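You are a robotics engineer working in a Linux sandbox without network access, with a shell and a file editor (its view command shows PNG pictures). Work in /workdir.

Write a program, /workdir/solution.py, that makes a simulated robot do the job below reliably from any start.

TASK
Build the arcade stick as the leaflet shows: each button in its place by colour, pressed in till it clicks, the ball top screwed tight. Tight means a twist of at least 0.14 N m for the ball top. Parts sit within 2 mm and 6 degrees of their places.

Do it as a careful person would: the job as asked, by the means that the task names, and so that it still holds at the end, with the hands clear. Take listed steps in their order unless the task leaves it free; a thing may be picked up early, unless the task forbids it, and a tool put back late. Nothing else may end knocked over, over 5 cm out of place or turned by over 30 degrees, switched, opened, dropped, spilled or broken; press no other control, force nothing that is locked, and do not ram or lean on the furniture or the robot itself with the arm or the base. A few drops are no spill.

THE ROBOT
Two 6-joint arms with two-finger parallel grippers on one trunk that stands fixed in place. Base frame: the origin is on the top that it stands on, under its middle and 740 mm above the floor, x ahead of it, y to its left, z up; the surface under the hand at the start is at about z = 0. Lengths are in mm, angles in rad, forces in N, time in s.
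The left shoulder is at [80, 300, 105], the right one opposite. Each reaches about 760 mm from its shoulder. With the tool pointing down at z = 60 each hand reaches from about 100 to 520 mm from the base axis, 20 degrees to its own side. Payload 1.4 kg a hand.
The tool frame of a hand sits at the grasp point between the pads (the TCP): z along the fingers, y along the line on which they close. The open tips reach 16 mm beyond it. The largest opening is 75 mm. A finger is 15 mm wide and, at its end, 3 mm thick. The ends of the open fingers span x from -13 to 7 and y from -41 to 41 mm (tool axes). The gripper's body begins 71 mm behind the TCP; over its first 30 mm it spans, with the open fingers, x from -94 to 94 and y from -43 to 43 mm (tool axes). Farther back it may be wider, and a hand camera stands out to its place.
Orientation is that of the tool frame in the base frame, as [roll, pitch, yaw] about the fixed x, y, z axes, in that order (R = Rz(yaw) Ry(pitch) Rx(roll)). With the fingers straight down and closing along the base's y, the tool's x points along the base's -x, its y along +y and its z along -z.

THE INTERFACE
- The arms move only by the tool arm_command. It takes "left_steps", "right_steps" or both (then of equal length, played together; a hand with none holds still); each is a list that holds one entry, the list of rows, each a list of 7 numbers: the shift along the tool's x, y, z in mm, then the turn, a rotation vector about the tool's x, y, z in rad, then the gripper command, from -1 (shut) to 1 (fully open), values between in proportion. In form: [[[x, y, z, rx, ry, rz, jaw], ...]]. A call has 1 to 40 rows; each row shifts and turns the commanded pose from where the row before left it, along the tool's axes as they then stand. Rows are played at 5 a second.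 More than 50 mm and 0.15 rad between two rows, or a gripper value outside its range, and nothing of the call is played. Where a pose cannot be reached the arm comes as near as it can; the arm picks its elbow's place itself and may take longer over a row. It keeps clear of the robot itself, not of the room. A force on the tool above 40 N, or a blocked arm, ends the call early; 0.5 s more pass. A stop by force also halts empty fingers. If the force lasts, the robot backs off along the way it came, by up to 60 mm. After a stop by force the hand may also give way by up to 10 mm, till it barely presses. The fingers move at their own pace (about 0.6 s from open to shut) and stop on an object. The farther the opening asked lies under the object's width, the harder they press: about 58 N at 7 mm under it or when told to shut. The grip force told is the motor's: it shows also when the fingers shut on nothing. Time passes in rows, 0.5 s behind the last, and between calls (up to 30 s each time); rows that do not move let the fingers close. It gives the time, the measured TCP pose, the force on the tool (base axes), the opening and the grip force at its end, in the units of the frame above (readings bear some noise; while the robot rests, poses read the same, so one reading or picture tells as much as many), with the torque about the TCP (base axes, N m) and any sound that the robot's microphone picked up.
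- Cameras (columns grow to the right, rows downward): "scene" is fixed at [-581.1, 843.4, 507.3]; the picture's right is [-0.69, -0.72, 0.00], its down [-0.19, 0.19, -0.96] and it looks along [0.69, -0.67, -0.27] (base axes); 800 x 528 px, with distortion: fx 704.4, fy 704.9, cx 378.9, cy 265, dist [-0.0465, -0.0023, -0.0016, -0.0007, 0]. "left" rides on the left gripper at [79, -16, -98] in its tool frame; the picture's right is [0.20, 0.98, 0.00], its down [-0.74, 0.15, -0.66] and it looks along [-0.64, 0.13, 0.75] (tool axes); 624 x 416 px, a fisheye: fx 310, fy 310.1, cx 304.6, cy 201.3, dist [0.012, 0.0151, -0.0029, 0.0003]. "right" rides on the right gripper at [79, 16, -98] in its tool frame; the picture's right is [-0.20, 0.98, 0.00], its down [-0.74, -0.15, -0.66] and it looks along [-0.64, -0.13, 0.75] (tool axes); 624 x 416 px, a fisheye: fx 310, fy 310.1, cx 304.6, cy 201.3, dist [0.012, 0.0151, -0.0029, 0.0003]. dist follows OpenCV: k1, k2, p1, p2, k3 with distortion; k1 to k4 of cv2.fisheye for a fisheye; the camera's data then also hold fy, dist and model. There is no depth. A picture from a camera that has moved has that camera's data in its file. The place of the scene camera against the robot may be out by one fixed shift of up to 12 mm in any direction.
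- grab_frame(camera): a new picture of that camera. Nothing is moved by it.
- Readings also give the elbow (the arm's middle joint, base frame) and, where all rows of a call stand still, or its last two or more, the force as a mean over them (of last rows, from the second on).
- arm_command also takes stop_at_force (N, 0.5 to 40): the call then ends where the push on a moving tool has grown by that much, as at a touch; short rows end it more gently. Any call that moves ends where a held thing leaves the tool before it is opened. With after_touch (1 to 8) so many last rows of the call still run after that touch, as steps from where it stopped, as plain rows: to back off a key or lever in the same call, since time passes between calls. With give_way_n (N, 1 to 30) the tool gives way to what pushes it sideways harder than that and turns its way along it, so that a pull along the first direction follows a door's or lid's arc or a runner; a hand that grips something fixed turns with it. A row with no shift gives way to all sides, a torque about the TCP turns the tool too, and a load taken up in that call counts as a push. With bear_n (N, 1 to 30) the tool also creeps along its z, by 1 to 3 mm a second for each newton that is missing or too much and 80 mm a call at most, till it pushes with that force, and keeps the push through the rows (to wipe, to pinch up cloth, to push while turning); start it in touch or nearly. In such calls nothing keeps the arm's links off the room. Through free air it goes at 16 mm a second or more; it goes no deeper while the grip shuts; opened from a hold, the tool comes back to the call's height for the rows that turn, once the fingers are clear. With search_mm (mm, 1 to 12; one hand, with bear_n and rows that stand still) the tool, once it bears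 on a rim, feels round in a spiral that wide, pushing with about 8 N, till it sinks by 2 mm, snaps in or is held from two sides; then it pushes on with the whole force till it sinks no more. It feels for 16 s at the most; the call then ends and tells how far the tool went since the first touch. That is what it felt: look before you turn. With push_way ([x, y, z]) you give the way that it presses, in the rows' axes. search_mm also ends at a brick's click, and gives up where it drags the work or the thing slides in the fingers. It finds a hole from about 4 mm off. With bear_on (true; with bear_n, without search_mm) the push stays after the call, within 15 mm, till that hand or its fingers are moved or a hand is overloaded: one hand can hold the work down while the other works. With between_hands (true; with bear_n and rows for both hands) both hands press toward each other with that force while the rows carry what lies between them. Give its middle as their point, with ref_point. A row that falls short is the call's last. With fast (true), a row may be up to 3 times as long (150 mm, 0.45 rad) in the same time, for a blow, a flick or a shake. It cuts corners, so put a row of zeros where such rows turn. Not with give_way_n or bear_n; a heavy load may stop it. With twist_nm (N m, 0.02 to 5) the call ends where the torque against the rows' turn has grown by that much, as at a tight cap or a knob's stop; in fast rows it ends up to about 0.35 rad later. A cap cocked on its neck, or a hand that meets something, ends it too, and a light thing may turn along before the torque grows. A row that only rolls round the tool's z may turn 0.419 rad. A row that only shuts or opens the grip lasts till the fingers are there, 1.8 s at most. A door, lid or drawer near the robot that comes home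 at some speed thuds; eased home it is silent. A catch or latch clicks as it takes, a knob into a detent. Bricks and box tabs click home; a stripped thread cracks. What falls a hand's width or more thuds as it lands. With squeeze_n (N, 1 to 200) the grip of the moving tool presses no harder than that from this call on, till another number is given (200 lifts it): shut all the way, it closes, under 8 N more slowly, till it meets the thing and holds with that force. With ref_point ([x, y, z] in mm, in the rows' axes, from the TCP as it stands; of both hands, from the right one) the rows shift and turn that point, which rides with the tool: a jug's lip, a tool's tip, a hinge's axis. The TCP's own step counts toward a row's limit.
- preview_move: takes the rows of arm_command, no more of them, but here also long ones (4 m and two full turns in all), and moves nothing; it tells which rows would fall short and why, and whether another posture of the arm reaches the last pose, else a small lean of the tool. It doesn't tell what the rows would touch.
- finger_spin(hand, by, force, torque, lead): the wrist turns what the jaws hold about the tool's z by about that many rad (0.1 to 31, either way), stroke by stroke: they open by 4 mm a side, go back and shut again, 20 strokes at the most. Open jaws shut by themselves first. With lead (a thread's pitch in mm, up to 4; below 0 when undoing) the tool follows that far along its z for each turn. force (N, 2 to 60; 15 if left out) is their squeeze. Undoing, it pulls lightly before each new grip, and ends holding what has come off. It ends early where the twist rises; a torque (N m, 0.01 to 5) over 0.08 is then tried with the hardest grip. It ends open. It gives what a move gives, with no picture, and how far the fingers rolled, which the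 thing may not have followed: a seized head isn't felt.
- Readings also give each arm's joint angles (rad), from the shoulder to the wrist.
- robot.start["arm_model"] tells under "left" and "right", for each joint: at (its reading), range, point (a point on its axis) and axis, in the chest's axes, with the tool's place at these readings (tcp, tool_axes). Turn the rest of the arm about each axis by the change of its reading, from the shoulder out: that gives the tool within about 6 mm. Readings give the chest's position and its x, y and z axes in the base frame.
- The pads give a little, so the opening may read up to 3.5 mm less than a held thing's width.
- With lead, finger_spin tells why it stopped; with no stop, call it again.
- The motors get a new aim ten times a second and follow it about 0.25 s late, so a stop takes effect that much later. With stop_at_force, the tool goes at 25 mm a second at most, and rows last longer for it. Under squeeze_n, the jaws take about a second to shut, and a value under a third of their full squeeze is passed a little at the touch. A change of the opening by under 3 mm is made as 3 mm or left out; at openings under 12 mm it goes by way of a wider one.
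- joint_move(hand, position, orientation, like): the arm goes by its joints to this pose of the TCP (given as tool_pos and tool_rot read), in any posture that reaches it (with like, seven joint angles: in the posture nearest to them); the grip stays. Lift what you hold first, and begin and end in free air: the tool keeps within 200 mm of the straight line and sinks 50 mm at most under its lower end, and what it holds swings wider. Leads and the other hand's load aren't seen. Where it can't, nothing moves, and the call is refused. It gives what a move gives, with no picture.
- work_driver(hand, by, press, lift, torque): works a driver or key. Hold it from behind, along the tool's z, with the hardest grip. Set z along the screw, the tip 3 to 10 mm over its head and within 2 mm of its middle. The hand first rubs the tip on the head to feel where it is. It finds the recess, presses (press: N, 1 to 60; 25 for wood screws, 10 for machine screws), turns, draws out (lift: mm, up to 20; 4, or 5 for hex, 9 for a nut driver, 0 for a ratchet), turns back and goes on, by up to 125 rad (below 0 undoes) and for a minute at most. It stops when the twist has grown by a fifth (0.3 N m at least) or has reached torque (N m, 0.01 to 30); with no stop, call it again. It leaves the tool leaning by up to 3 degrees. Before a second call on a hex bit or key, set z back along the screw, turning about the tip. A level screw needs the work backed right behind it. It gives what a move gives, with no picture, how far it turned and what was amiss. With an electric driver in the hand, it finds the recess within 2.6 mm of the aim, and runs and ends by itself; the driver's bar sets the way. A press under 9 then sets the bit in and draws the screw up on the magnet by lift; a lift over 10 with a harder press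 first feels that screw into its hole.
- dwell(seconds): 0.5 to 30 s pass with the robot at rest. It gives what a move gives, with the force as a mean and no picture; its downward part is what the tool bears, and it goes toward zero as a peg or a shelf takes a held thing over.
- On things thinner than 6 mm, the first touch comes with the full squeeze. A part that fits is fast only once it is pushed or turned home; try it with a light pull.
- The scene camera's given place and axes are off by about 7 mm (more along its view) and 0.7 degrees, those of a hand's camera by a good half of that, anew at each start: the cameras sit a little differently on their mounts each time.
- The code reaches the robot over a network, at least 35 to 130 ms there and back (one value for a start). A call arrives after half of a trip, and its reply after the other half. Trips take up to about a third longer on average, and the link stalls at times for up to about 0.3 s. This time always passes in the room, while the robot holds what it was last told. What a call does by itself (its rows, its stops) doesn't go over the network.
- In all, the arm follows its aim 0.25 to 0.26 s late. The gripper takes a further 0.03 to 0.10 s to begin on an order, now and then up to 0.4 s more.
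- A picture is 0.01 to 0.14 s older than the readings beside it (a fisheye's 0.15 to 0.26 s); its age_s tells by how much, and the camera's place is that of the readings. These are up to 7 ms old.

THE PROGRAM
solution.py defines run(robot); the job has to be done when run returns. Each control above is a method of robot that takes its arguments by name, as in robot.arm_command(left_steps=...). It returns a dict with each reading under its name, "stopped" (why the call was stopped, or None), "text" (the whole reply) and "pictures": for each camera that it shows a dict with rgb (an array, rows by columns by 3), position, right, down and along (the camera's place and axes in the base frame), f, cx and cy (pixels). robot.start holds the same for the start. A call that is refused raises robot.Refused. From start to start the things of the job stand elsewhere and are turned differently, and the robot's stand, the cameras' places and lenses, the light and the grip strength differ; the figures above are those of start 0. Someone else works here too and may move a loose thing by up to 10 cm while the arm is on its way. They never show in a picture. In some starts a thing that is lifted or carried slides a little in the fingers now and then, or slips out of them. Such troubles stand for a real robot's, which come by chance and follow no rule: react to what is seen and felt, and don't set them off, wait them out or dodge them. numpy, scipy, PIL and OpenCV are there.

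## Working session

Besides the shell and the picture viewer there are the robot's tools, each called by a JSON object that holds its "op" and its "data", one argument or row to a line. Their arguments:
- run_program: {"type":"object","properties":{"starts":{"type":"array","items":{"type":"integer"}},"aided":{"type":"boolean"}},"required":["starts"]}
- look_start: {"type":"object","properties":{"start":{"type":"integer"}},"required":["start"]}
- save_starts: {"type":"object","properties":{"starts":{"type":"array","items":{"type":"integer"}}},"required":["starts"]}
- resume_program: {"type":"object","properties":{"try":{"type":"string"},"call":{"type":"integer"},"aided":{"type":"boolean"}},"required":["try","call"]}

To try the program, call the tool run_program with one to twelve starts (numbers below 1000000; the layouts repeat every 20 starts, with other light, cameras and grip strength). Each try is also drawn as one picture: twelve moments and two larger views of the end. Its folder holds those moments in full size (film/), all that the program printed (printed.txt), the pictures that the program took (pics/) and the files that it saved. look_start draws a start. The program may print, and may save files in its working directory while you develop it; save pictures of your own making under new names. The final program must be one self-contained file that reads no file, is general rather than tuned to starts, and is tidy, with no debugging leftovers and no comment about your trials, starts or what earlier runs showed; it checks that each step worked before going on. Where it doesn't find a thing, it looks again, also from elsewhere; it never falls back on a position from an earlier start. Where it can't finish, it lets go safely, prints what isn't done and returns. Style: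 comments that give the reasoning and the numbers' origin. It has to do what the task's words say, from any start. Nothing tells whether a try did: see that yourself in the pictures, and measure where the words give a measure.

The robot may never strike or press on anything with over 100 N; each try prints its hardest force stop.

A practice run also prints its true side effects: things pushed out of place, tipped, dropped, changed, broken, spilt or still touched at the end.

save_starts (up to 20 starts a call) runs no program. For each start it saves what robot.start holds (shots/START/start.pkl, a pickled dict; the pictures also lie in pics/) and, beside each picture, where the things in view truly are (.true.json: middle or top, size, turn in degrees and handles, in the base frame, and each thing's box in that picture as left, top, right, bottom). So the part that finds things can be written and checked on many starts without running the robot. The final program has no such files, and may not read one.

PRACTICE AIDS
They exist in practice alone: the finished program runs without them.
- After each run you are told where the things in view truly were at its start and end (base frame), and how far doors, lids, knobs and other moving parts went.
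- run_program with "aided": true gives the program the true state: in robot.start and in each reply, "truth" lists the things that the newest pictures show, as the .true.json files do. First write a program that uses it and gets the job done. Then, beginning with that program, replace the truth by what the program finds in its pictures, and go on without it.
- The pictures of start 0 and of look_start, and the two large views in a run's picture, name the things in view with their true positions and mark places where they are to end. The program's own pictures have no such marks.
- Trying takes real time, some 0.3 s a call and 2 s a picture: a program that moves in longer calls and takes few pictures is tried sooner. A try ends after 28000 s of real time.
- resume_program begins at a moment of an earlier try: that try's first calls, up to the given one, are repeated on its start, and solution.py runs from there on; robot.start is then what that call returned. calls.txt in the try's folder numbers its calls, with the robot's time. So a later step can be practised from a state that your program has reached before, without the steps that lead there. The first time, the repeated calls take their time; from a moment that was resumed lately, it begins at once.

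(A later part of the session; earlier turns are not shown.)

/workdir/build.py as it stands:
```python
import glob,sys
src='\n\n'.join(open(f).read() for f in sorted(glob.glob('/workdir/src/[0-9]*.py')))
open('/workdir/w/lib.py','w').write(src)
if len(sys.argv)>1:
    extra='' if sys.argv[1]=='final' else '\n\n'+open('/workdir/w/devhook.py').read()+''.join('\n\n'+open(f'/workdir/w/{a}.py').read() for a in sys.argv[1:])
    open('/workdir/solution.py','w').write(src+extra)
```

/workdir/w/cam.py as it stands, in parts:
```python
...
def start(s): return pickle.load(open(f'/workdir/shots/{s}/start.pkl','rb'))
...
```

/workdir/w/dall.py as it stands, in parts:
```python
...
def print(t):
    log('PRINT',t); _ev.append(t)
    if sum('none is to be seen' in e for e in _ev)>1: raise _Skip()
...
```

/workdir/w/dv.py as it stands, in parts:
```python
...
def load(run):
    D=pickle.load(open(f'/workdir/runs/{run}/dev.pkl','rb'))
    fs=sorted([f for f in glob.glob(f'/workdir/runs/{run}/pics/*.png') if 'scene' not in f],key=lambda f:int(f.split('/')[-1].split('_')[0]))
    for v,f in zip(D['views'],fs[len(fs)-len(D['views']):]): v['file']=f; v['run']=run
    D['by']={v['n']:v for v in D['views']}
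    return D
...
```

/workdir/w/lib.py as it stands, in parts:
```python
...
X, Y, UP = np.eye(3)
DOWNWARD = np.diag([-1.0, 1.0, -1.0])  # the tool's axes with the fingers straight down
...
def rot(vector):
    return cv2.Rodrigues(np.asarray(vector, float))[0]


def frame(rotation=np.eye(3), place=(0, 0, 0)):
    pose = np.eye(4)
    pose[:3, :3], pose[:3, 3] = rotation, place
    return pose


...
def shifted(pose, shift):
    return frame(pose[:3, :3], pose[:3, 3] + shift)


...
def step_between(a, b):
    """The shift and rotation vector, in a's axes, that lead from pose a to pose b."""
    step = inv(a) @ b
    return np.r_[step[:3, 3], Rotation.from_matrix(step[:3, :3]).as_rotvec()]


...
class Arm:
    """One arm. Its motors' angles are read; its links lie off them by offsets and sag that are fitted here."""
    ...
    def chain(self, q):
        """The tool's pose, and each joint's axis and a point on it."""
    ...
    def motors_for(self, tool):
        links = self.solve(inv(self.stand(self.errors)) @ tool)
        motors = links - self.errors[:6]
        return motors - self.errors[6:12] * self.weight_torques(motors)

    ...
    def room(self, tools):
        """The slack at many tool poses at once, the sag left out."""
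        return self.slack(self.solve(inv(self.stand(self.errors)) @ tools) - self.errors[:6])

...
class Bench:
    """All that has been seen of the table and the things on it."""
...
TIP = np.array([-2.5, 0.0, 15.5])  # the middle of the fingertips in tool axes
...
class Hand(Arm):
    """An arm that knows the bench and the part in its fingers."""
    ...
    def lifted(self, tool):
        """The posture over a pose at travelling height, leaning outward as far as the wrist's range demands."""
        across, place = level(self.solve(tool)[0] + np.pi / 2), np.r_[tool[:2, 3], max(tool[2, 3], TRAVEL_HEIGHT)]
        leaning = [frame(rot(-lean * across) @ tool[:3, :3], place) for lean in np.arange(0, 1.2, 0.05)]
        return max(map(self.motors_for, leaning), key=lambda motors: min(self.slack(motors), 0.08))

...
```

```bash
cd /workdir; cat src/20_view.py; cat src/50_shapes.py
```

```text
# --------------------------------------------------------------------------------------------------
# Pictures, and the fit of known edges to them
# --------------------------------------------------------------------------------------------------
GAMMA = 2.2


class View:
    """A hand camera's fisheye picture. `pose` is the camera's pose in the base frame."""

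    def __init__(self, picture, opening, cast=1.0):
        self.light = cv2.GaussianBlur((np.asarray(picture["rgb"], np.float32) / 255) ** GAMMA, (0, 0), 0.7)
        self.focal = np.array([picture["f"], picture.get("fy", picture["f"])], float)
        self.centre = np.array([picture["cx"], picture["cy"]], float)
        self.bending = np.r_[np.asarray(picture["dist"], float)[3::-1], 1.0]
        self.size = np.array(self.light.shape[1::-1])
        self.opening = opening
        self.pose = self.tool = np.eye(4)
        self.balance(cast)

    def balance(self, cast):
        """Work out the colours, with the camera's colour cast taken out of them."""
        self.rgb = 255 * self.light ** (1 / GAMMA) / np.float32(cast)
        hue, saturation, value = cv2.split(cv2.cvtColor(self.rgb, cv2.COLOR_RGB2HSV))
        # Saturation is damped in the dark, where it is mostly grain. Brightness is told against that of
        # the picture's coloured parts, the table and the mat, so that the exposure drops out.
        saturation *= value / np.maximum(value, 80)
        self.tones = hue, saturation, value / np.median(np.r_[self.rgb[..., 1][saturation > 0.25], 100])
        return self

    def place(self, tool, mount):
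        self.tool, self.pose = tool, tool @ mount
        return self

    def lens(self, points):
        """Pixels of points given in the camera's axes."""
        off = np.maximum(np.hypot(points[..., 0], points[..., 1]), 1e-9)
        angle = np.arctan2(off, points[..., 2])
        bent = angle * np.polyval(self.bending, np.minimum(angle, 1.5) ** 2)
        return points[..., :2] * (bent / off)[..., None] * self.focal + self.centre

    def project(self, points):
        return self.lens(apply(inv(self.pose), points))

    def rays(self, pixels):
        flat = (np.asarray(pixels, float) - self.centre) / self.focal
        angle = bent = norm(flat, axis=-1, keepdims=True)
        for _ in range(5):
            angle = bent / np.polyval(self.bending, angle ** 2)
        return np.concatenate([unit(flat) * np.sin(angle), np.cos(angle)], -1) @ self.pose[:3, :3].T

    def on_level(self, pixels, height):
        """Where the pixels' rays meet a level plane; very far away for rays that do not fall."""
        rays = self.rays(pixels)
        return self.pose[:3, 3] + rays * (height - self.pose[2, 3]) / np.minimum(rays[..., 2:], -1e-3)

    def inside(self, pixels, border=3):
        return np.all((pixels >= border) & (pixels < self.size - 1 - border), -1)


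def sample(image, pixels):
    pixels = np.asarray(pixels, np.float32)
    return cv2.remap(image, pixels[..., 0], pixels[..., 1], cv2.INTER_CUBIC, borderMode=cv2.BORDER_REPLICATE)


def brighter(before, after):
    return after.max(-1) - before.max(-1)


def whiter(before, after):
    return after.min(-1) - before.min(-1)


def differing(before, after):
    return norm(after - before, axis=-1)


def find_edges(view, pixels, normals, reach, contrast):
    """How far along each normal the best edge lies (px), and its contrast; nearer edges are preferred."""
    offsets, rows = np.arange(-reach - 2.5, reach + 2.51, 0.5), np.arange(len(pixels))
    light = np.maximum(sample(view.light, pixels[:, None] + offsets[None, :, None] * normals[:, None]), 0)
    colours, steps, offsets = 255 * light ** (1 / GAMMA), light[:, 4:] - light[:, :-4], offsets[2:-2]
    strength = contrast(colours[:, :-4], colours[:, 4:])
    rough = 3 + np.argmax((strength * (1 - 0.5 * (offsets / reach) ** 2))[:, 3:-3], 1)
    # The lens blurs light, not grey levels, in which bright things look half a pixel too large.
    rise = np.sum(steps * steps[rows, rough][:, None], -1)
    best = rough - 2 + np.argmax(rise[rows[:, None], rough[:, None] + np.arange(-2, 3)], 1)
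    low, peak, high = (rise[rows, best + k] for k in (-1, 0, 1))
    vertex = np.clip(0.5 * (low - high) / np.minimum(low - 2 * peak + high, -1e-12), -1, 1)
    return offsets[best] + 0.5 * vertex, strength[rows, rough]


class Fit:
    """Fits the pose of a rigid thing, in the camera's axes, to the edges of one picture.

    edges(pose) gives, in the thing's own axes, the points of its visible edges, their tangents and
    the side that they face, and the contrast function that is high across them. `spread` tells how far
    (mm and rad, along the guess's axes) the pose may lie from the guess; `reaches` are the search
    lengths (px) of the rounds.
    """
    LEAST_CONTRAST = 10  # grey levels over two pixels, about three times the cameras' grain
    EDGE_ERROR = 0.8     # px; more than one edge's scatter, since neighbouring edges err together

    def __init__(self, view, edges, guess, spread, reaches, start=None):
        self.pose = guess if start is None else start
        self.found, self.share = 0, 0.0
        prior = np.diag(np.asarray(spread, float) ** -2)
        self.knowledge = np.zeros((6, 6))
        for reach in reaches:
            points, tangents, facing, contrast = edges(self.pose)
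            if len(points) < 8:
                self.found, self.share = 0, 0.0
                return
            pixels = view.lens(apply(self.pose, points))
            normals = unit(view.lens(apply(self.pose, points + 0.05 * tangents)) - pixels)[:, ::-1] * [-1, 1]
            outward = view.lens(apply(self.pose, points + 0.05 * facing)) - pixels
            normals *= np.sign(np.sum(normals * outward, 1))[:, None]
            offsets, strength = find_edges(view, pixels, normals, reach, contrast)
            seen = pixels + offsets[:, None] * normals
            usable = (strength > self.LEAST_CONTRAST) & view.inside(pixels)

            def misses(pose):
                return np.sum((view.lens(apply(pose, points)) - seen) * normals, 1)

            for _ in range(3):
                miss = misses(self.pose)
                slope = np.stack([misses(self.pose @ twist(d)) - miss for d in 1e-4 * np.eye(6)], 1) / 1e-4
                weight = usable / (1 + (miss / (0.3 * reach)) ** 2) ** 2 / self.EDGE_ERROR ** 2
                self.knowledge = slope.T @ (slope * weight[:, None])
                pull = slope.T @ (weight * miss) + prior @ step_between(guess, self.pose)
                self.pose = self.pose @ twist(-np.linalg.solve(self.knowledge + prior, pull))
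            self.found = int(np.sum(usable & (np.abs(misses(self.pose)) < 1)))
            self.share = self.found / max(np.sum(view.inside(pixels)), 1)
# --------------------------------------------------------------------------------------------------
# The parts. All are turned shapes: a pose's z is the part's axis, its origin the part's middle.
# --------------------------------------------------------------------------------------------------
class Shape:
    """A solid turned from a profile of (radius, height) pairs, listed from the foot up.

    Each of `mouths` is the rim of a bore or groove: its radius, its height and the way (1 is up) it faces.
    The fingers take it `grip` mm above its middle, and their tips reach `overlap` mm beyond that.
    `window` is the radius of a bore so short that one can see through it.
    """

    def __init__(self, profile, mouths, grip, overlap, window=None):
        profile = np.array(profile, float)
        self.mouths, self.grip, self.overlap, self.window = mouths, grip, overlap, window
        self.height, self.radius = profile[-1, 1], profile[:, 0].max()
        self.radii, self.levels = profile[:, 0], profile[:, 1] - self.height / 2
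        self.foot = -self.height / 2 * UP
        slopes = unit(np.diff(profile, axis=0))
        self.normals = np.vstack([[0, -1], slopes[:, ::-1] * [1, -1], [0, 1]])  # of the faces: outward, up

    def holds(self, points, margin=0.0):
        """Which points, in the part's axes, lie inside it (grown by the margin)."""
        radii, levels = norm(points[..., :2], axis=-1), points[..., 2]
        outer = np.interp(levels, self.levels, self.radii)
        solid = (np.abs(levels) < self.height / 2 + margin) & (radii < outer + margin)
        return solid & (radii > self.window - margin) if self.window else solid

    def rings(self, count):
        return self.radii[:, None, None] * circle(count) + self.levels[:, None, None] * UP

    def contour(self, eye, outer=False):
        """Points, tangents and outward sides of the edges seen from an eye in the part's axes."""
        out = circle(int(3.5 * self.radius) + 12)
        rings = self.rings(len(out))
        normals = self.normals[:, :1, None] * out + self.normals[:, 1:, None] * UP
        rim = (np.sum(normals[:-1] * (eye - rings), -1) > 0) != (np.sum(normals[1:] * (eye - rings), -1) > 0)
        points, facing = [rings[rim]], [(normals[:-1] + normals[1:])[rim]]
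        tangents = [np.broadcast_to(np.cross(UP, out), rings.shape)[rim]]
        for k, (outward, upward) in enumerate(self.normals[1:-1]):  # where the sight grazes a face
            grazing = (self.radii[k] - upward * (eye[2] - self.levels[k]) / max(outward, 1e-6)) / norm(eye[:2])
            for turn in np.arccos(grazing) * np.array([1, -1]) if abs(grazing) < 1 else ():
                side = level(np.arctan2(eye[1], eye[0]) + turn)
                a, b = self.radii[k:k + 2, None] * side + self.levels[k:k + 2, None] * UP
                line = np.linspace(a, b, 2 * int(norm(b - a) / 1.6 + 0.5) + 1)[1::2]
                points.append(line)
                tangents.append(np.tile(unit(b - a), (len(line), 1)))
                facing.append(np.tile(outward * side + upward * UP, (len(line), 1)))
        for radius, height, way in self.mouths:
            if self.window or (eye[2] - height + self.height / 2) * way > 0.15 * norm(eye):
                points.append(radius * out + (height - self.height / 2) * UP)
                tangents.append(np.cross(UP, out))
                facing.append(-out)
        points, tangents, facing = np.vstack(points), np.vstack(tangents), np.vstack(facing)
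        sight = points[:, None] + np.arange(-35 if outer else 1, 36, 1.5)[:, None] * unit(eye - points)[:, None]
        seen = ~self.holds(sight, -0.15).any(1)
        return points[seen], tangents[seen], facing[seen]

    def foot_depth(self, axis):
        """How far the lowest point lies below the middle, with the axis pointing this way."""
        return np.max(self.radii * norm(axis[:2]) - self.levels * axis[2])


def button_shape(size):
    """A snap-in button for a hole of this radius: lead-in, body, flange and cap, as seen in close-ups."""
    return Shape([(size - 1.85, 0), (size - 0.3, 3.8), (size - 0.3, 24.3), (size + 1.4, 24.31), (size + 1.4, 26.6),
                  (size + 0.3, 27.8), (size - 2.9, 27.81), (size - 2.9, 30.3), (size - 4.1, 31.5), (3, 32.3)],
                 [(size - 2.25, 27.85, 1)], grip=9.5, overlap=8)


def tube_shape(outer, inner, length, **hold):
    return Shape([(outer, 0), (outer, length)], [(inner, length, 1), (inner, 0, -1)], **hold)


# Sizes from the parts' outlines in close-ups and from the jaws' opening on them.
BIG_BUTTON, SMALL_BUTTON = BUTTONS = button_shape(15.0), button_shape(12.0)
SLEEVE = tube_shape(6.25, 5.8, 25.3, grip=5, overlap=8)
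WASHER = tube_shape(18.9, 7.0, 1.6, grip=0, overlap=8, window=7.0)
BALL = Shape([17.45 * np.r_[np.sin(a), 1 - np.cos(a)] for a in np.linspace(0, np.pi, 19)], [], grip=0, overlap=13)

# A part at rest stands, lies or is upside down, give or take a lean on the mat's edge.
STANDING, LYING, UPSIDE_DOWN = RISES > 0.87, np.abs(RISES) < 0.25, RISES < -0.87
RESTS = {BIG_BUTTON: STANDING | LYING | UPSIDE_DOWN, SMALL_BUTTON: STANDING | LYING | UPSIDE_DOWN,
         SLEEVE: (RISES == 1) | LYING & (RISES > 0), WASHER: STANDING, BALL: RISES == 1}


# The bounds of a colour's hue (degrees), saturation and brightness.
Tone = namedtuple("Tone", "hue saturation brightness", defaults=[(0.3, 9)])
ANY_HUE, GREENS, BLUES = (0, 360), (100, 195), (190, 245)
GREY = (0, 0.15)  # a camera's colour cast stays under this saturation, and the palest green of the table over it


def tinted(view, tones):
    """The pixels that have one of these colours."""
    hue, saturation, brightness = view.tones
    return np.any([((hue - tone.hue[0]) % 360 <= tone.hue[1] - tone.hue[0])
                   & (tone.saturation[0] <= saturation) & (saturation <= tone.saturation[1])
                   & (tone.brightness[0] <= brightness) & (brightness <= tone.brightness[1])
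                   for tone in tones], 0).astype(np.uint8)


class Kind:
    """A kind of part: its shape and its colours."""

    def __init__(self, name, shape, *tones):
        self.name, self.shape, self.tones = name, shape, tones
        self.coloured, self.black = tones[0].saturation != GREY, tones[0].brightness[0] == 0
        self.squeeze = 20 if shape in (SLEEVE, WASHER) else 200  # N: these two are thin
        # Its pose when it is offered to its seat. The washer is tipped, so that one side of its hole leads.
        self.offered = frame(rot(-0.5 * Y * (shape is WASHER))) @ frame(place=-shape.foot)

    def contrast(self, inside, outside):
        """High across an edge that has this kind's colour inside and the grey panel or its print outside."""
        if self.coloured:
            way = np.cos(np.radians(np.mean(self.tones[0].hue) - np.array([0, 120, 240])))
        else:
            way = np.full(3, -1 if self.black else 1)
        return differing(inside, outside) * ((inside - outside) @ way > 0)

    def mask(self, view):
        return tinted(view, self.tones)

    def wide_mask(self, view):
        """Takes in the glossy faces that mirror a lamp and those in deep shade, which lose half their colour."""
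        return tinted(view, [Tone(hue, (saturation[0] / 2, saturation[1]), (0.1, 9) if self.coloured else brightness)
                             for hue, saturation, brightness in self.tones])


# The hues are those of the parts in white-balanced pictures, widened to about half way to their neighbours'.
TEAL = Kind("teal button", BIG_BUTTON, Tone((168, 197), (0.45, 1)))
YELLOW = Kind("yellow button", BIG_BUTTON, Tone((38, 68), (0.45, 1)))
RED = Kind("red button", BIG_BUTTON, Tone((-20, 12), (0.45, 1)))
PURPLE = Kind("purple button", BIG_BUTTON, Tone((240, 300), (0.3, 1)))
BALL_TOP = Kind("ball top", BALL, Tone((13, 37), (0.5, 1)))
# The colourless parts mirror the blue of the mat where they stand on it.
WHITE = Kind("white button", SMALL_BUTTON, Tone(ANY_HUE, GREY, (0.7, 9)), Tone(BLUES, (0, 0.3), (0.7, 9)))
SHAFT_SLEEVE = Kind("shaft sleeve", SLEEVE, Tone(ANY_HUE, GREY, (0, 0.7)), Tone(BLUES, (0, 0.5), (0, 0.7)))
DUST_WASHER = Kind("dust washer", WASHER, Tone(ANY_HUE, GREY, (0, 1)), Tone(BLUES, (0, 0.3), (0, 1)))
KINDS = [TEAL, YELLOW, RED, PURPLE, BALL_TOP, DUST_WASHER, WHITE, SHAFT_SLEEVE]


class Sighting:
    """The pose of a part at rest on `floor` that best explains the edges round a rough place in one picture.

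    With no floor given, the part is taken to be about as far off as that place.
    Each of `axes` is tried at every shift up to `play` cells across the view, and the best few are refined.
    `colour` and `hidden` mark the pixels that have the part's colour and those where something is in front of it.
    `match` tells how much of its outline and of its colour is there: about 1.6 for the real thing.
    """

    def __init__(self, view, shape, colour, hidden, place, floor, axes, play):
        self.view, self.shape, self.hidden = view, shape, hidden
        eye, middle = view.pose[:3, 3], view.project(place)
        self.scale = view.focal[0] / norm(place - eye)  # px a mm

        def resting(pixel, height):
            return eye + norm(place - eye) * view.rays(pixel) if floor is None else view.on_level(pixel, floor + height)

        poses = [inv(view.pose) @ frame(tilt_to(axis), resting(middle, shape.foot_depth(axis))) for axis in axes]
        fits = [self.refine(pose, 0.15) for pose in self.search(poses, middle, play)]
        if axes[0][2] > 0.999:  # most parts stand square, so a lean has to explain clearly more of the edges
            fits.append(self.refine(self.search(poses[:1], middle, play)[0], 0.015))
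            fits[-1].score += 0.1 * abs(fits[-1].score)
        best = max(fits, key=lambda fit: fit.score)
        pose = view.pose @ best.pose

        inside = silhouette(view, apply(pose, self.shape.rings(16)))
        around = cv2.dilate(inside, np.ones((11, 11))) > cv2.dilate(inside, np.ones((5, 5)))
        fill, spill = (cv2.mean(colour, np.uint8(zone > hidden))[0] for zone in (inside, around))
        outline = Fit(view, lambda placed: self.edges(placed, outer=True), best.pose, [0.3] * 3 + [0.01] * 3, (2,))
        self.match = outline.share + fill - spill

        # Its size tells the distance to a quarter pixel of its radius if the whole outline is seen. The floor
        # tells it to about 1.5 mm, unless the part rests on something else.
        axis = pose[:3, 2]
        height = min(map(self.shape.foot_depth, (axis, UP if abs(axis[2]) > 0.7 else X)))
        change = resting(view.project(pose[:3, 3]), height) - pose[:3, 3]
        doubt = norm(place - eye) * 0.25 / (self.scale * self.shape.radius * max(outline.share, 0.1) ** 2)
        self.pose = shifted(pose, change * doubt ** 2 / (doubt ** 2 + 1.5 ** 2 + 0.05 * change @ change))

    def edges(self, pose, outer=False):
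        points, tangents, facing = self.shape.contour(inv(pose)[:3, 3], outer)
        pixels = self.view.lens(apply(pose, points))
        use = self.view.inside(pixels) & ~covered(self.hidden, pixels)
        return points[use], tangents[use], facing[use], differing

    def search(self, poses, middle, play):
        """The best few of the poses, each shifted to where its outline lies on the most edges."""
        view, half = self.view, play + 32
        cell = max(self.scale * self.shape.radius / 16, 1.0)
        span = np.arange(-half, half + 1) * cell
        grid = middle + np.stack(np.meshgrid(span, span), -1)
        patch = sample(cv2.GaussianBlur(view.rgb, (0, 0), 0.4 * cell), grid)
        down, right = np.gradient(patch, axis=(0, 1))
        slopes = np.array([norm(right * c + down * s, axis=-1) for c, s, _ in circle(24)[:12]])
        slopes = np.maximum(slopes - np.roll(slopes, 6, 0), 0)
        gain = slopes / (slopes + 8) - 0.3
        windows = np.lib.stride_tricks.sliding_window_view(gain, (2 * play + 1,) * 2, (1, 2))
        ranked = []
        for pose in poses:
            points, tangents, _, _ = self.edges(pose)
            pixels = view.lens(apply(pose, points))
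            along = view.lens(apply(pose, points + 0.1 * tangents)) - pixels
            bins = np.round(np.arctan2(along[:, 1], along[:, 0]) * 12 / np.pi + 6).astype(int) % 12
            columns, rows = np.clip(np.round((pixels - middle) / cell).astype(int) + 32, 0, 64).T
            scores = windows[bins, rows, columns].sum(0)
            shift = (np.array(cv2.minMaxLoc(scores)[3]) - play) * cell
            ray = view.rays(middle + shift) @ view.pose[:3, :3]
            ranked.append((scores.max(), frame(rot(np.cross(unit(pose[:3, 3]), ray))) @ pose))
        best = []
        for _, pose in sorted(ranked, key=lambda entry: -entry[0]):
            if len(best) < 4 and all(angle_between(pose[:3, 2], other[:3, 2]) > 0.3 for other in best):
                best.append(pose)
        return best

    def refine(self, pose, swing):
        fit = Fit(self.view, self.edges, pose, [4, 4, 4, swing, swing, 0.01], (5, 4, 3, 2, 2, 2))
        tilt = angle_between((self.view.pose @ fit.pose)[:3, 2], UP)
        fit.score = fit.found * (1 - 0.4 / max(fit.share, 0.01)) - 10 * np.sin(2 * tilt) ** 2  # few parts lean
        return fit


def cap_seen(view, kind, pose):
    """Whether a button's cap shows its colour and its edges where they would be at this pose."""
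    top, hidden = -kind.shape.foot, finger_mask(view)

    def edges(placed):
        points, tangents, facing = kind.shape.contour(inv(placed)[:3, 3])
        use = (points[:, 2] > top[2] - 7) & ~covered(hidden, view.lens(apply(placed, points)))
        return points[use], tangents[use], facing[use], differing

    # Through an empty hole one sees the case's dark inside at the flange's level.
    rings = top + 7 * circle(24) - [[2 * UP], [8 * UP]]
    coloured = covered(kind.wide_mask(view), view.project(apply(pose, rings)))
    fit = Fit(view, edges, inv(view.pose) @ pose, [0.5] * 3 + [0.01] * 3, (3, 2, 2))
    return coloured.mean(1).min() > 0.4 and fit.share > 0.45  # a third of the edges are found on anything


def ball_axis(view, middle, guess):
    """The ball top's axis if its bore, a spot darker than all round it, is in sight; else the guess."""
    span = np.linspace(-1.3, 1.3, 66)  # rad from the line of sight; the bore is 9 of these cells wide
    grid = np.stack(np.meshgrid(span, span), -1)
    off = norm(grid, axis=-1, keepdims=True)
    ways = np.concatenate([unit(grid) * np.sin(off), np.cos(off)], -1) @ tilt_to(view.pose[:3, 3] - middle).T
    red = cv2.GaussianBlur(sample(view.rgb[..., 0], view.project(middle + BALL.radius * ways)), (0, 0), 2) + 1
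    shade = red / cv2.erode(red, cv2.circle(np.zeros((17, 17), np.uint8), (8, 8), 8, 1)) + (off[..., 0] > 1)
    return -ways.reshape(-1, 3)[shade.argmin()] if shade.min() < 0.83 else guess


def outline_fit(view, kind, pose, spread, reaches, contrast=None, starts=()):
    """Fit a part's outer outline near a pose in tool axes, which may be off by `spread` mm along its own axes.

    The fit is also begun from each of `starts`, steps from that pose, in case the part has moved farther.
    """
    mount = inv(view.tool) @ view.pose
    # A finger hides something of what lies between the pads only from a camera that is on its outer side.
    hidden = finger_mask(view, 1, [np.sign(mount[1, 3])] if abs(mount[1, 3]) > view.opening / 2 + 5 else [])

    def edges(placed):
        points, tangents, facing = kind.shape.contour(inv(placed)[:3, 3], outer=True)
        use = ~covered(hidden, view.lens(apply(placed, points)))
        use &= np.abs(apply(mount @ placed, points)[:, 1]) < view.opening / 2  # the rest sinks into the pads
        return points[use], tangents[use], facing[use], contrast or kind.contrast

    # The washer is held at two points of its rim, and swings about the line between them.
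    guess, swing = inv(mount) @ pose, (0.03, 0.3, 0.003) if kind.shape is WASHER else (0.003,) * 3
    fits = [Fit(view, edges, guess, [*spread, *swing], reaches, guess @ twist(step)) for step in (np.zeros(6), *starts)]
    fit = max(fits, key=lambda fit: fit.share + 0.2 * (fit is fits[0]))
    fit.held = mount @ fit.pose
    return fit
```

```bash
cd /workdir/w; ls ../shots | head -30; cat m.sh; wc -l mock*.py; cat > foot1.py <<'E'
import pickle,types
from lib import *
np.set_printoptions(precision=2,suppress=True,linewidth=200)
st=pickle.load(open('/workdir/shots/14/start.pkl','rb'))
r=types.SimpleNamespace(start=st)
for name in ('left','right'):
    a=Arm(r,name); print(a.base,a.limits.T)
    for place in ([101,265,6],[110,255,6],[125,250,6]):
      n=0
      for h in range(0,360,15):
        out=[]
        for p in np.arange(-1.2,1.21,0.1):
            t=frame(rot(np.radians(h)*UP)@rot(p*Y)@DOWNWARD,place)@frame(place=5*UP-TIP)
            if a.room(t)>0.05: out.append(round(p,1))
        if out and h%45==0: print(name,place,h,out[0],out[-1])
E
python3 foot1.py
```

```text
0
1
10
11
12
13
14
15
16
17
18
19
2
3
4
5
6
7
8
9
export OMP_NUM_THREADS=1 OPENBLAS_NUM_THREADS=1
cd /workdir/w; timeout 550 python3 mock.py "$@" 2>&1 | tail -${N:-8}
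113 mock.py
[ 60.  300.  104.9] [[-3.02 -1.54  0.59 -1.54 -1.54 -2.06]
 [ 2.58  2.06  3.05  1.54  1.54  2.06]]
left [101, 265, 6] 0 -0.4 1.2
left [101, 265, 6] 45 -0.3 1.2
left [101, 265, 6] 90 -0.1 1.2
left [101, 265, 6] 135 0.4 1.2
left [101, 265, 6] 180 0.0 1.2
left [101, 265, 6] 225 -0.3 1.2
left [101, 265, 6] 270 -0.4 1.2
left [101, 265, 6] 315 -0.4 1.2
left [110, 255, 6] 0 -0.6 1.2
left [110, 255, 6] 45 -0.4 1.2
left [110, 255, 6] 90 -0.1 1.2
left [110, 255, 6] 135 0.4 1.2
left [110, 255, 6] 180 0.0 1.2
left [110, 255, 6] 225 -0.3 1.2
left [110, 255, 6] 270 -0.5 1.2
left [110, 255, 6] 315 -0.5 1.2
left [125, 250, 6] 0 -0.7 1.2
left [125, 250, 6] 45 -0.4 1.2
left [125, 250, 6] 90 -0.1 1.2
left [125, 250, 6] 135 0.5 1.2
left [125, 250, 6] 180 0.1 1.2
left [125, 250, 6] 225 -0.3 1.2
left [125, 250, 6] 270 -0.6 1.2
left [125, 250, 6] 315 -0.5 1.2
[  60.  -300.   104.9] [[-2.58 -1.54  0.59 -1.54 -1.54 -2.06]
 [ 3.02  2.06  3.05  1.54  1.54  2.06]]
right [101, 265, 6] 45 -1.2 -0.5
right [101, 265, 6] 90 -1.2 -0.5
right [101, 265, 6] 135 -1.2 -0.6
right [110, 255, 6] 45 -1.2 -0.5
right [110, 255, 6] 90 -1.2 -0.4
right [110, 255, 6] 135 -1.2 -0.6
right [125, 250, 6] 45 -1.2 -0.5
right [125, 250, 6] 90 -1.2 -0.4
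right [125, 250, 6] 135 -1.2 -0.5
```

```bash
cd /workdir/w; cat mock.py | head -120; cat devhook.py | head -60; cat trace.py | head -80
```

```text
"""crude offline stand-in: python3 mock.py START [option ...]"""
import sys,os,types,time,numpy as np,cv2,cam
cv2.setNumThreads(1)
import lib as L
from lib import frame,rot,apply,inv,norm,unit,UP,X,Y,level,circle,tilt_to
COL={'teal':(25,130,135),'yellow':(215,175,35),'red':(190,45,40),'purple':(110,65,150),'white':(215,215,210),'sleeve':(28,28,28),'washer':(48,46,48),'ball':(215,110,35)}
SH={'white':L.SMALL_BUTTON,'sleeve':L.SLEEVE,'washer':L.WASHER,'ball':L.BALL}
def texture():
    s=8; t=np.full((190*s,290*s,3),68,np.uint8); P=lambda p:(int(((p[1]+145)*s-.5)*16),int(((p[0]+95)*s-.5)*16))
    def disc(p,r,c): cv2.circle(t,P(p),int(r*s*16),c,-1,cv2.LINE_AA,4)
    for h,r in zip(L.HOLES,L.HOLE_RADII): disc(h,r+3.2,(200,)*3); disc(h,r,(8,)*3)
    disc(L.SHAFT,27.3,(200,)*3); disc(L.SHAFT,25,(100,100,110))
    for a,b in zip(L.WHITE_STRIPE,L.WHITE_STRIPE[1:]): cv2.line(t,P(a),P(b),(200,)*3,25,cv2.LINE_AA,4)
    return (cv2.GaussianBlur((t/255).astype(np.float32)**2.2,(0,0),2.5)**(1/2.2)*255).astype(np.uint8)
class Refused(Exception): pass
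class Mock:
    Refused=Refused
    def __init__(s,n,opts):
        s.rng=r=np.random.default_rng(n); s.s0=cam.start(n%20); T=cam.truth(n%20); s.tex=texture(); s.t=0; s.opts=opts; s.k=0
        g=lambda w:[np.array(t['centre'],float) for t in T if w in t['name']]
        s.case=g('case')[0]; s.case[2]=56; s.leaf=(g('leaflet')+[s.case+[275,0,0]])[0]*[1,1,0]-[96,0,0]; s.parts=[]
        for t in T:
            for c in COL:
                if c in t['name'].split(): s.parts.append(types.SimpleNamespace(c=c,name=t['name'],shape=SH.get(c,L.BIG_BUTTON),pose=frame(rot(np.radians(t['tilt'])*level(np.radians(t['yaw']))),t['centre']),at=None,done=0))
        for c,k in dict(teal=2,yellow=2,red=2,purple=2,white=2,sleeve=1,washer=1,ball=1).items():
            if sum(p.c==c for p in s.parts)<k:
                off={'sleeve':[-154,170,-50],'washer':[-105,220,-44]}.get(c,[-100,-270,-36]); print('missing',c)
                s.parts.append(types.SimpleNamespace(c=c,name={'sleeve':'shaft sleeve','washer':'dust washer'}.get(c,c+' button'),shape=SH.get(c,L.BIG_BUTTON),pose=frame(rot(1.57*Y*(c=='sleeve')),s.case+off),at=None,done=0))
        for p in s.parts:
            if 'lying' in opts and p.c not in('washer','ball'): p.pose[:3,:3]=rot(r.choice([1.57,1.57,3.14])*level(r.uniform(0,7))); s.rest(p)
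        s.arms={}
        for h in('left','right'):
            a=L.Arm(types.SimpleNamespace(start=s.s0),h); a.find_mount(L.View(s.s0['pictures'][h],75.))
            a.errors=r.normal(size=18)*np.r_[.008,.01,.02,.04,.04,.04,0,.0003,.001,.002,.005,0,7,3,2,.004,.008,0]; a.cmd=a.read_tool(); a.q=a.read(); a.w=75.; a.load=None; a.F=0; a.M=0; a.sq=200; s.arms[h]=a
        s.start=dict(s.s0,truth=s.truth())
        v=L.View(s.s0['pictures']['left'],75); s.rays={h:L.View(s.s0['pictures'][h],75).rays(np.stack(np.meshgrid(np.arange(624),np.arange(416)),-1)).astype(np.float32) for h in s.arms}
    def truth(s): return [dict(name=p.name,centre=p.pose[:3,3].round(1).tolist(),tilt=round(np.degrees(L.angle_between(p.pose[:3,2],UP)))) for p in s.parts]+[dict(name='case',centre=list(s.case),yaw=-90),dict(name='leaflet',centre=list(s.leaf+[96,0,0]))]
    def floor(s,p): d=np.abs(p-s.case)[:2]; return 56 if np.all(d<[95,145]) else 4 if np.all(d<[140,320]) else 0
    def rest(s,p):
        z=p.pose[:3,2]
        if p.c!='ball': z=UP*np.sign(z[2]) if abs(z[2])>.8 or p.c=='washer' else unit(z*[1,1,0])
        p.pose=frame(tilt_to(z),np.r_[p.pose[:2,3],s.floor(p.pose[:3,3])+p.shape.foot_depth(z)])
    def reply(s,text='',stopped=None):
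        r=dict(stopped=stopped,text='time\n'+text if text else 'time',time=round(s.t,1),truth=s.truth())
        for h,a in s.arms.items():
            T=a.chain(a.q)[0]; r.update({h+'_tool_pos':T[:3,3].round(1).tolist(),h+'_tool_rot':L.Rotation.from_matrix(T[:3,:3]).as_euler('xyz').round(3).tolist(),h+'_gripper_width':round(a.w,1),h+'_wrist_force':[0,0,round(a.F,1)],h+'_moment':[0,0,a.M],h+'_grasp_force':20*bool(a.load)})
        return r
    def arm_command(s,left_steps=None,right_steps=None,squeeze_n=None,twist_nm=None):
        a=s.arms['left' if left_steps else 'right']; rows=np.array((left_steps or right_steps)[0]); text=''; s.t+=.2*len(rows)+.6; a.sq=squeeze_n or a.sq
        assert 1<=len(rows)<=40 and np.isfinite(rows).all()
        if norm(rows[:,:3],axis=1).max()>50 or norm(rows[:,3:6],axis=1).max()>.15: print('!!ROW TOO LONG'); raise Refused('row too long')
        noise=s.rng.normal(size=6)*[.0008,.0005,.0005,.001,.001,.001]
        for row in rows:
            T0=a.true_tool(a.q); a.cmd=a.cmd@L.twist(row); q=a.solve(a.cmd)
            if a.slack(q)<-.03: text='out of reach'; a.cmd=a.chain(a.q)[0]; break
            T=a.true_tool(q+noise); w=(row[6]+1)*37.5; up=0; p=a.load; tip=apply(T,[-2.5,0,15.5]); a.M=0
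            if p and p.at is None:
                f=apply(T@a.held,p.shape.foot*np.sign((T@a.held)[2,2]))-s.case; ok=abs((T@a.held)[2,2])>(.8 if p.shape.window else .94)
                if norm((f-L.SHAFT)[:2])<8 and f[2]>8: up=(35-(3.5 if p.c=="ball" else 25)*(ok and (norm((f-L.SHAFT)[:2])<(1.3 if p.c=="ball" else 5 if p.shape.window else 2.2) or a.inside)))-f[2]; a.inside=f[2]+max(up,0)<34
                elif np.all(np.abs(f[:2])<[95,145]): up=-f[2]-24*(ok and (norm((f-L.HOLES)[:,:2],axis=1).min()<1.7 or a.inside)); a.inside=f[2]+max(up,0)<-1
                if 'slip' in s.opts and f[2]>30 and s.rng.random()<.02:
                    p.pose=frame(rot(s.rng.normal(size=3)*2),p.pose[:3,3]); s.rest(p); a.load=None; a.w=0; a.cmd=a.chain(a.q)[0]; return s.reply(stopped='the held thing left the tool')
            for b in s.parts:
                if a.w<3 and isinstance(b.at,int) and norm((tip-b.pose[:3,3])[:2])<10:
                    up=65-tip[2]
                    if up>7 and not b.done: b.done=1; text='heard: snap'
            a.F=max(up,0)*1.6; a.q=a.motors_for(L.shifted(T,max(up,0)*UP)); T=a.true_tool(a.q)
            if p and p.at is None: p.pose=T@a.held
            if p and p.at=='shaft':
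                p.pose[2,3]=max(99,p.pose[2,3]+(T[:3,:3]@T0[:3,:3].T)[1,0]/6.28); a.M=.05+(p.pose[2,3]==99)*a.sq*.016; p.done=p.done or a.M>.3
                if twist_nm and a.M>twist_nm: a.cmd=a.chain(a.q)[0]; return s.reply(stopped='the twist has grown')
            if p and w>a.w+1:
                a.load=None; f=p.pose[:3,3]-s.case
                if p.at is None and a.inside:
                    if 'button' in p.name: p.at=int(norm((f-L.HOLES)[:,:2],axis=1).argmin()); p.pose=frame(place=s.case+L.HOLES[p.at]-7.5*UP)
                    else: p.at='shaft'; p.pose=frame(place=s.case+L.SHAFT+{'ball':49,'sleeve':13,'washer':1.2}[p.c]*UP); p.done=p.c!='ball'
                elif p.at is None: s.rest(p)
            if not a.load:
                for b in s.parts:
                    g=apply(inv(T)@b.pose,b.shape.grip*UP*(b.c!='sleeve'))
                    if w<2*b.shape.radius<a.w and abs(g[0]+2.5)<12 and abs(g[1])<a.w/2-b.shape.radius+1 and -10<g[2]<18:
                        a.load=b; a.held=L.gripped(inv(T)@b.pose) if b.c!='ball' else frame((inv(T)@b.pose)[:3,:3],g*[1,0,1]); a.inside=False
                a.w=2*a.load.shape.radius-.4 if a.load else w
        return s.reply(text)
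    def grab_frame(s,camera):
        a=s.arms[camera]; pic=dict(s.s0['pictures'][camera]); v=L.View(pic,a.w).place(a.true_tool(a.q),a.mount); e=v.pose[:3,3]
        R=s.rays[camera]@v.pose[:3,:3].T.astype(np.float32); dz=np.minimum(R[...,2:],-1e-3); at=lambda z:(e-s.case).astype(np.float32)+R*np.float32(z-e[2])/dz
        im=np.empty((416,624,3),np.uint8); im[:]=(85,135,100); g=at(0); im[(g[...,0]+s.case[0]>730)|(np.abs(g[...,1]-50)>650)]=(170,168,160); im[norm(g[...,:2]-[-15,476],axis=-1)<90]=COL['yellow']
        im[np.all(np.abs(at(4)[...,:2])<[140,320],-1)]=(35,110,175)
        def poly(P,c,hull=False):
            if not hull: P=np.vstack([np.linspace(p,q,12) for p,q in zip(P,np.roll(P,-1,0))])
            if (apply(inv(v.pose),P)[:,2]<0).all(): return
            px=(v.project(P)*16).astype(np.int32); cv2.fillPoly(im,[cv2.convexHull(px) if hull else px],tuple(map(float,c)),cv2.LINE_8,4)
        poly(s.leaf+np.array([[0,-210,0],[0,210,0],[96,210,265],[96,-210,265]]),(200,192,175))
        def box():
            C=np.array([[1,1,0],[1,-1,0],[-1,-1,0],[-1,1,0]])*[95,145,0]+s.case
            for p,q in zip(C,np.roll(C,-1,0)): poly(np.array([p,q,q-52*UP,p-52*UP]),(75,90,105))
            g=at(56); m=np.all(np.abs(g[...,:2])<[95,145],-1); im[m]=cv2.remap(s.tex,(g[...,1]+145)*8-.5,(g[...,0]+95)*8-.5,cv2.INTER_LINEAR,borderMode=1)[m]
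        def part(p):
            d=norm(p.pose[:3,3]-e); G=p.shape.rings(48); G=G*(1-.45*d/310/np.array([p.shape.radius]*2+[p.shape.height/2])); G=apply(p.pose,G)
            if isinstance(p.at,int): G[...,2]=np.maximum(G[...,2],56)
            for k in sorted(range(len(G)-1),key=lambda k:-norm(G[k:k+2].mean((0,1))-e)): poly(G[k:k+2].reshape(-1,3),np.array(COL[p.c])*(1 if p.c=='ball' else [.8,.8,.8,.9,1,.85,.7,1,1][k]),True)
            if p.c=='washer': poly(apply(p.pose,7*circle(30)+.8*UP),(35,110,175) if p.pose[2,3]<40 else (75,75,75),True)
        P=sorted(s.parts,key=lambda p:-norm(p.pose[:3,3]-e))
        [part(p) for p in P if p.pose[2,3]<45]; box(); [part(p) for p in P if p.pose[2,3]>=45]
        im[L.finger_mask(v,0)>0]=45
        im=cv2.GaussianBlur((im/255).astype(np.float32)**2.2,(0,0),.7)**(1/2.2)*255; pic['rgb']=np.clip(im+s.rng.normal(size=(416,624,1))*2,0,255).astype(np.uint8)
        s.k+=1; cv2.imwrite(f'pics/{s.k:03d}_{camera}.png',pic['rgb'][...,::-1])
        return dict(s.reply(),pictures={camera:pic})
if __name__=='__main__':
    n=int(sys.argv[1]); d=f'/workdir/runs/m{n}'; os.system(f'rm -rf {d}; mkdir -p {d}/pics'); os.chdir(d); m=Mock(n,sys.argv[2:]); G={}
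    exec(compile(open('/workdir/solution.py').read(),'/workdir/solution.py','exec'),G); t=time.time(); G['run'](m)
    print('MOCK',n,'undone',[(p.c,p.at) for p in m.parts if not p.done],f'sim {m.t:.0f}s pics {m.k} cpu {time.time()-t:.0f}s')
# ---- development only
import pickle as _pk, time as _tm, builtins as _bi, traceback as _tb
np.set_printoptions(precision=2,suppress=True,linewidth=200)
_LOGF=open('dev.txt','w'); _T0=_tm.time(); _N=[0]; _VIEWS=[]
def log(*a):
    _bi.print(f'[{_N[0]} {_tm.time()-_T0:.0f}s]',*a,file=_LOGF,flush=True)
class Spy:
    def __init__(s,r): s.r=r; s.start=r.start; s.Refused=r.Refused; s.truth=r.start.get('truth'); s.pic=None; s.calls=[]; s.loud=False; s.tag='prep'
    def __getattr__(s,n):
        def f(**k):
            r=getattr(s.r,n)(**k); _N[0]+=1
            if r.get('truth'): s.truth=r['truth']
            if n=='grab_frame': s.pic=r['pictures'][k['camera']]
            else:
                s.calls.append((_N[0],n,k,{a:b for a,b in r.items() if a not in('pictures','truth')}))
                extra=[l for l in r['text'].split('\n') if not l.startswith(('left_','right_','time','chest','head','left joints','right joints','stops so far'))]
                h='left' if 'left_steps' in k or k.get('hand')=='left' else 'right'
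                if extra or r.get('stopped') or s.loud: log('   >',n,{a:b for a,b in k.items() if 'steps' not in a},r.get(h+'_tool_pos'),'F',r.get(h+'_wrist_force'),'M',r.get(h+'_moment'),'w',r.get(h+'_gripper_width'),r.get(h+'_grasp_force'),extra,r.get('stopped') or '')
            return r
        return f
_look=Arm.look
def _look2(self,*a,**k):
    v=_look(self,*a,**k); v.n=_N[0]
    _VIEWS.append(dict(n=_N[0],h=self.name,pic={a:b for a,b in self.robot.pic.items() if a!='rgb'},tool=v.tool,mount=self.mount,opening=v.opening,truth=self.robot.truth,motors=self.aim.copy(),errors=self.errors.copy(),where=[f.name for f in _tb.extract_stack()[-5:-1]],tag=getattr(self.robot,'tag',None)))
    return v
Arm.look=_look2
def dev_save(robot,**k): _pk.dump(dict(views=_VIEWS,calls=robot.calls,start={a:b for a,b in robot.start.items() if a!='pictures'},**k),open('dev.pkl','wb'))
def _truth(robot,name,p):
    T=robot.truth or []
    for t in T:
        if 'case' in t['name']: robot.tcase=frame(rot(np.radians(t['yaw']+90)*UP),[t['centre'][0],t['centre'][1],56])
    c=robot.__dict__.get('tcase')
    L=[t for t in T if name in t['name']]
    if c is None or not L: return None,None
    t=min(L,key=lambda t:norm(apply(inv(c),t['centre'])-p))
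    return apply(inv(c),t['centre']),t
def _wrap(cls,name,after=None,before=None):
    f=getattr(cls,name)
    def g(self,*a,**k):
        if before: before(self,*a,**k)
        try: r=f(self,*a,**k)
        except Trouble as e:
            if not hasattr(e,'told'): e.told=1; log('TROUBLE in',name,e)
            raise
        if after: after(self,r,*a,**k)
        return r
    setattr(cls,name,g)
_J=[]; _REC=[]
def _r(v,n=1): return np.round(v,n).tolist()
def _hp(h,T):
    q=h.motors_for(T); return f"{h.name[0].upper()} {_r(T[:3,3],0)} pitch {np.arcsin(-T[2,0]):.2f} roll {np.arcsin(T[2,1]):.2f} j6 {q[5]:.1f} slack {h.slack(q):.2f}"
def _ax(T): a=unit(np.r_[-T[:2,0],0]); return np.array([a,np.cross(UP,a),UP])
_wrap(Job,'__init__',lambda s,r,*a:_J.append(s))
def _prep(s,r):
    log('case',_r(s.case.pose[:3,3]),'leaflet',_r(apply(inv(s.case.pose),s.bench.leaflet[:3,3])),_r(np.degrees(s.bench.leaflet[1,0])),'true',_truth(s.robot,'leaflet',UP)[0],'clutter',len(s.bench.clutter),'spots',len(s.bench.spots))
    for h in s.hands: log(h.name,_r(h.errors[:12]*1000,0),_r(h.errors[12:15]),_r(h.errors[15:17]*1000,0))
    log('parts',len(s.bench.parts),[(p.kind.name[:6],*_r(p.place[:2],0)) for p in s.bench.parts])
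_wrap(Job,'prepare',_prep)
def _do(s,step): s.robot.tag=(step.kind.name,step.hole); log('=====',step.kind.name,step.hole,'t',s.hand.reply.get('time'))
_wrap(Job,'do',before=_do)
_Sinit=Sighting.__init__
def _S2(s,*a,**k): _Sinit(s,*a,**k); Sighting.last=s
Sighting.__init__=_S2
def _meas(s,r,part,*a,**k):
    v=part.view; C=s.case.pose; p=apply(inv(C),part.place); rb=_J[0].robot; keep=rb.truth
    rec=[x for x in _VIEWS if x['n']==v.n][0]; rb.truth=rec['truth']; t,T=_truth(rb,part.kind.name,p); rb.truth=keep; g=Sighting.last
    _REC.append(dict(what='measure',n=v.n,kind=part.kind.name,pose=part.pose,raw=g.pose,floor=part.floor,case=C,tool=v.tool,true=t,tilt=T and T['tilt'],sure=r))
    if r or 'notice' not in [f.name for f in _tb.extract_stack()]: log(f' meas {part.kind.name[:5]} v{v.n} d{norm(part.place-v.pose[:3,3]):.0f}',r,f'{g.match:.2f}',_r(part.place,0),f'tilt {np.degrees(angle_between(g.pose[:3,2],UP)):.0f}/{T and T["tilt"]}','err',t is not None and _r(_ax(v.tool)@(p-t)))
_wrap(Bench,'measure',_meas)
_wrap(Hand,'travel',before=lambda s,T:log(' travel',_hp(s,T)))
_wrap(Hand,'pick_up',lambda s,r,k,p:log(' grip',s.opening,'moved',_r(step_between(gripped(p),s.held)[:3]),round(outline_fit.last.share,2),_r(s.held[:3,3]),_r(s.held[:3,2],2),'F',_r(s.reading('wrist_force'))))
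_wrap(Job,'fetch',lambda s,r,*a:r or log(' NOT DIRECT'))
_wrap(Job,'in_place',lambda s,r,step:log(' in_place',r,_truth(s.robot,step.kind.name,step.seat)[0]))
_wrap(Job,'press',lambda s,r,step:log(' pressed'))
for _n in ('set_down','insert','screw','recover'): _wrap(Job,_n,before=lambda s,*a,_n=_n:log(' ',_n))
_wrap(Job,'search',before=lambda s,*a:log(' SEARCH'))
_of=outline_fit
def outline_fit(*a,**k):
    f=_of(*a,**k); outline_fit.last=f; return f
def _loc(s,r):
    C,P=r; t,T=_truth(s.robot,s.kind.name,P[:3,3]); f=outline_fit.last; B=_ax(inv(C)@s.tool)
    seat=min([x.seat for x in STEPS],key=lambda x:norm((x-P[:3,3])[:2]))
    _REC.append(dict(what='locate',n=_VIEWS[-1]['n'],kind=s.kind.name,taken=s.taken,held=s.held,case=C,part=P,true=t,tilt=T and T['tilt'],filled=set(s.bench.case.filled)))
    log(f'  loc {f.share:.2f} foot',_r(B@(apply(P,s.kind.shape.foot)-seat)),'slid',_r(step_between(s.taken,s.held)[:3]),f'tilt {np.degrees(angle_between(P[:3,2],UP)):.0f}/{T and T["tilt"]}','err',t is not None and _r(B@(P[:3,3]-t)),'Fz',s.reading('wrist_force')[2])
_wrap(Hand,'locate',_loc)
_TW=[]
_wrap(Hand,'slide',lambda s,r,*a:'work_over' in [f.name for f in _tb.extract_stack()] and log('  wo',round(s.push,1),*(lambda t,T:(t,T and T['tilt']))(*_truth(s.robot,'washer',SHAFT))))
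def _snd(s,r,*a,**k):
    st=[f.name for f in _tb.extract_stack()]
    if 'twist_nm' in k or 'tighten' in st and 'wind_back' not in st:
        T=_truth(s.robot,'ball',SHAFT)[1]; _TW.append(f'{s.reading("moment")[2]*100:.0f}'+'!'*bool(r)+(f'@{T.get("yaw",0):.0f}' if T and (r or 'tighten' in st) else ''))
_wrap(Arm,'send',_snd)
def _tw(): t=' '.join(_TW); _TW.clear(); return t
_wrap(Job,'ball_height',lambda s,r,*a:log('  ball',r and round(r,1),round(outline_fit.last.share,2),_truth(s.robot,'ball',SHAFT)[0],'Mz',_tw()))
_wrap(Job,'screw',lambda s,r,*a:log('  tight',_tw()))
_run=run
def run(robot):
    robot=Spy(robot)
    try: _run(robot)
    except Exception: log(_tb.format_exc()); print(_tb.format_exc()[-400:])
    log('END',_J[0].hand.reply.get('time'))
    dev_save(robot,case=_J[0].case.pose,rec=_REC,errors={h.name:h.errors for h in _J[0].hands})
```

```bash
cd /workdir; python3 build.py; cat w/lib.py > solution.py; cat >> solution.py <<'E'


def run(robot):
    shown = set()
    for name in ("left", "right"):
        a = Hand(robot, name, Bench())
        for place in ([101, 265, 8], [120, 252, 8]):
            for h in (135, 315) if name == "left" else (135,):
                out = []
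                for p in np.arange(-1.2, 1.21, 0.2):
                    t = frame(rot(np.radians(h) * UP) @ rot(p * Y) @ DOWNWARD, place) @ frame(place=5 * UP - TIP)
                    if a.room(t) < 0.03:
                        continue
                    qs = [a.aim, a.lifted(t), a.motors_for(shifted(t, 32 * UP)), a.motors_for(t)]
                    path = [qs[0]] + [q for u, v, n in zip(qs, qs[1:], (10, 4, 4)) for q in np.linspace(u, v, n + 1)[1:]]
                    poses = [a.chain(q)[0] for q in path]
                    rows = [[*map(float, step_between(u, v)), -0.3] for u, v in zip(poses, poses[1:])]
                    try:
                        text = robot.preview_move(**{f"{name}_steps": [rows]})["text"]
                    except robot.Refused as e:
                        text = "REFUSED " + str(e)
                    print(name, place, h, round(p, 1), text[:260].replace("\n", " | "))
E
```

```text
(no output)
```

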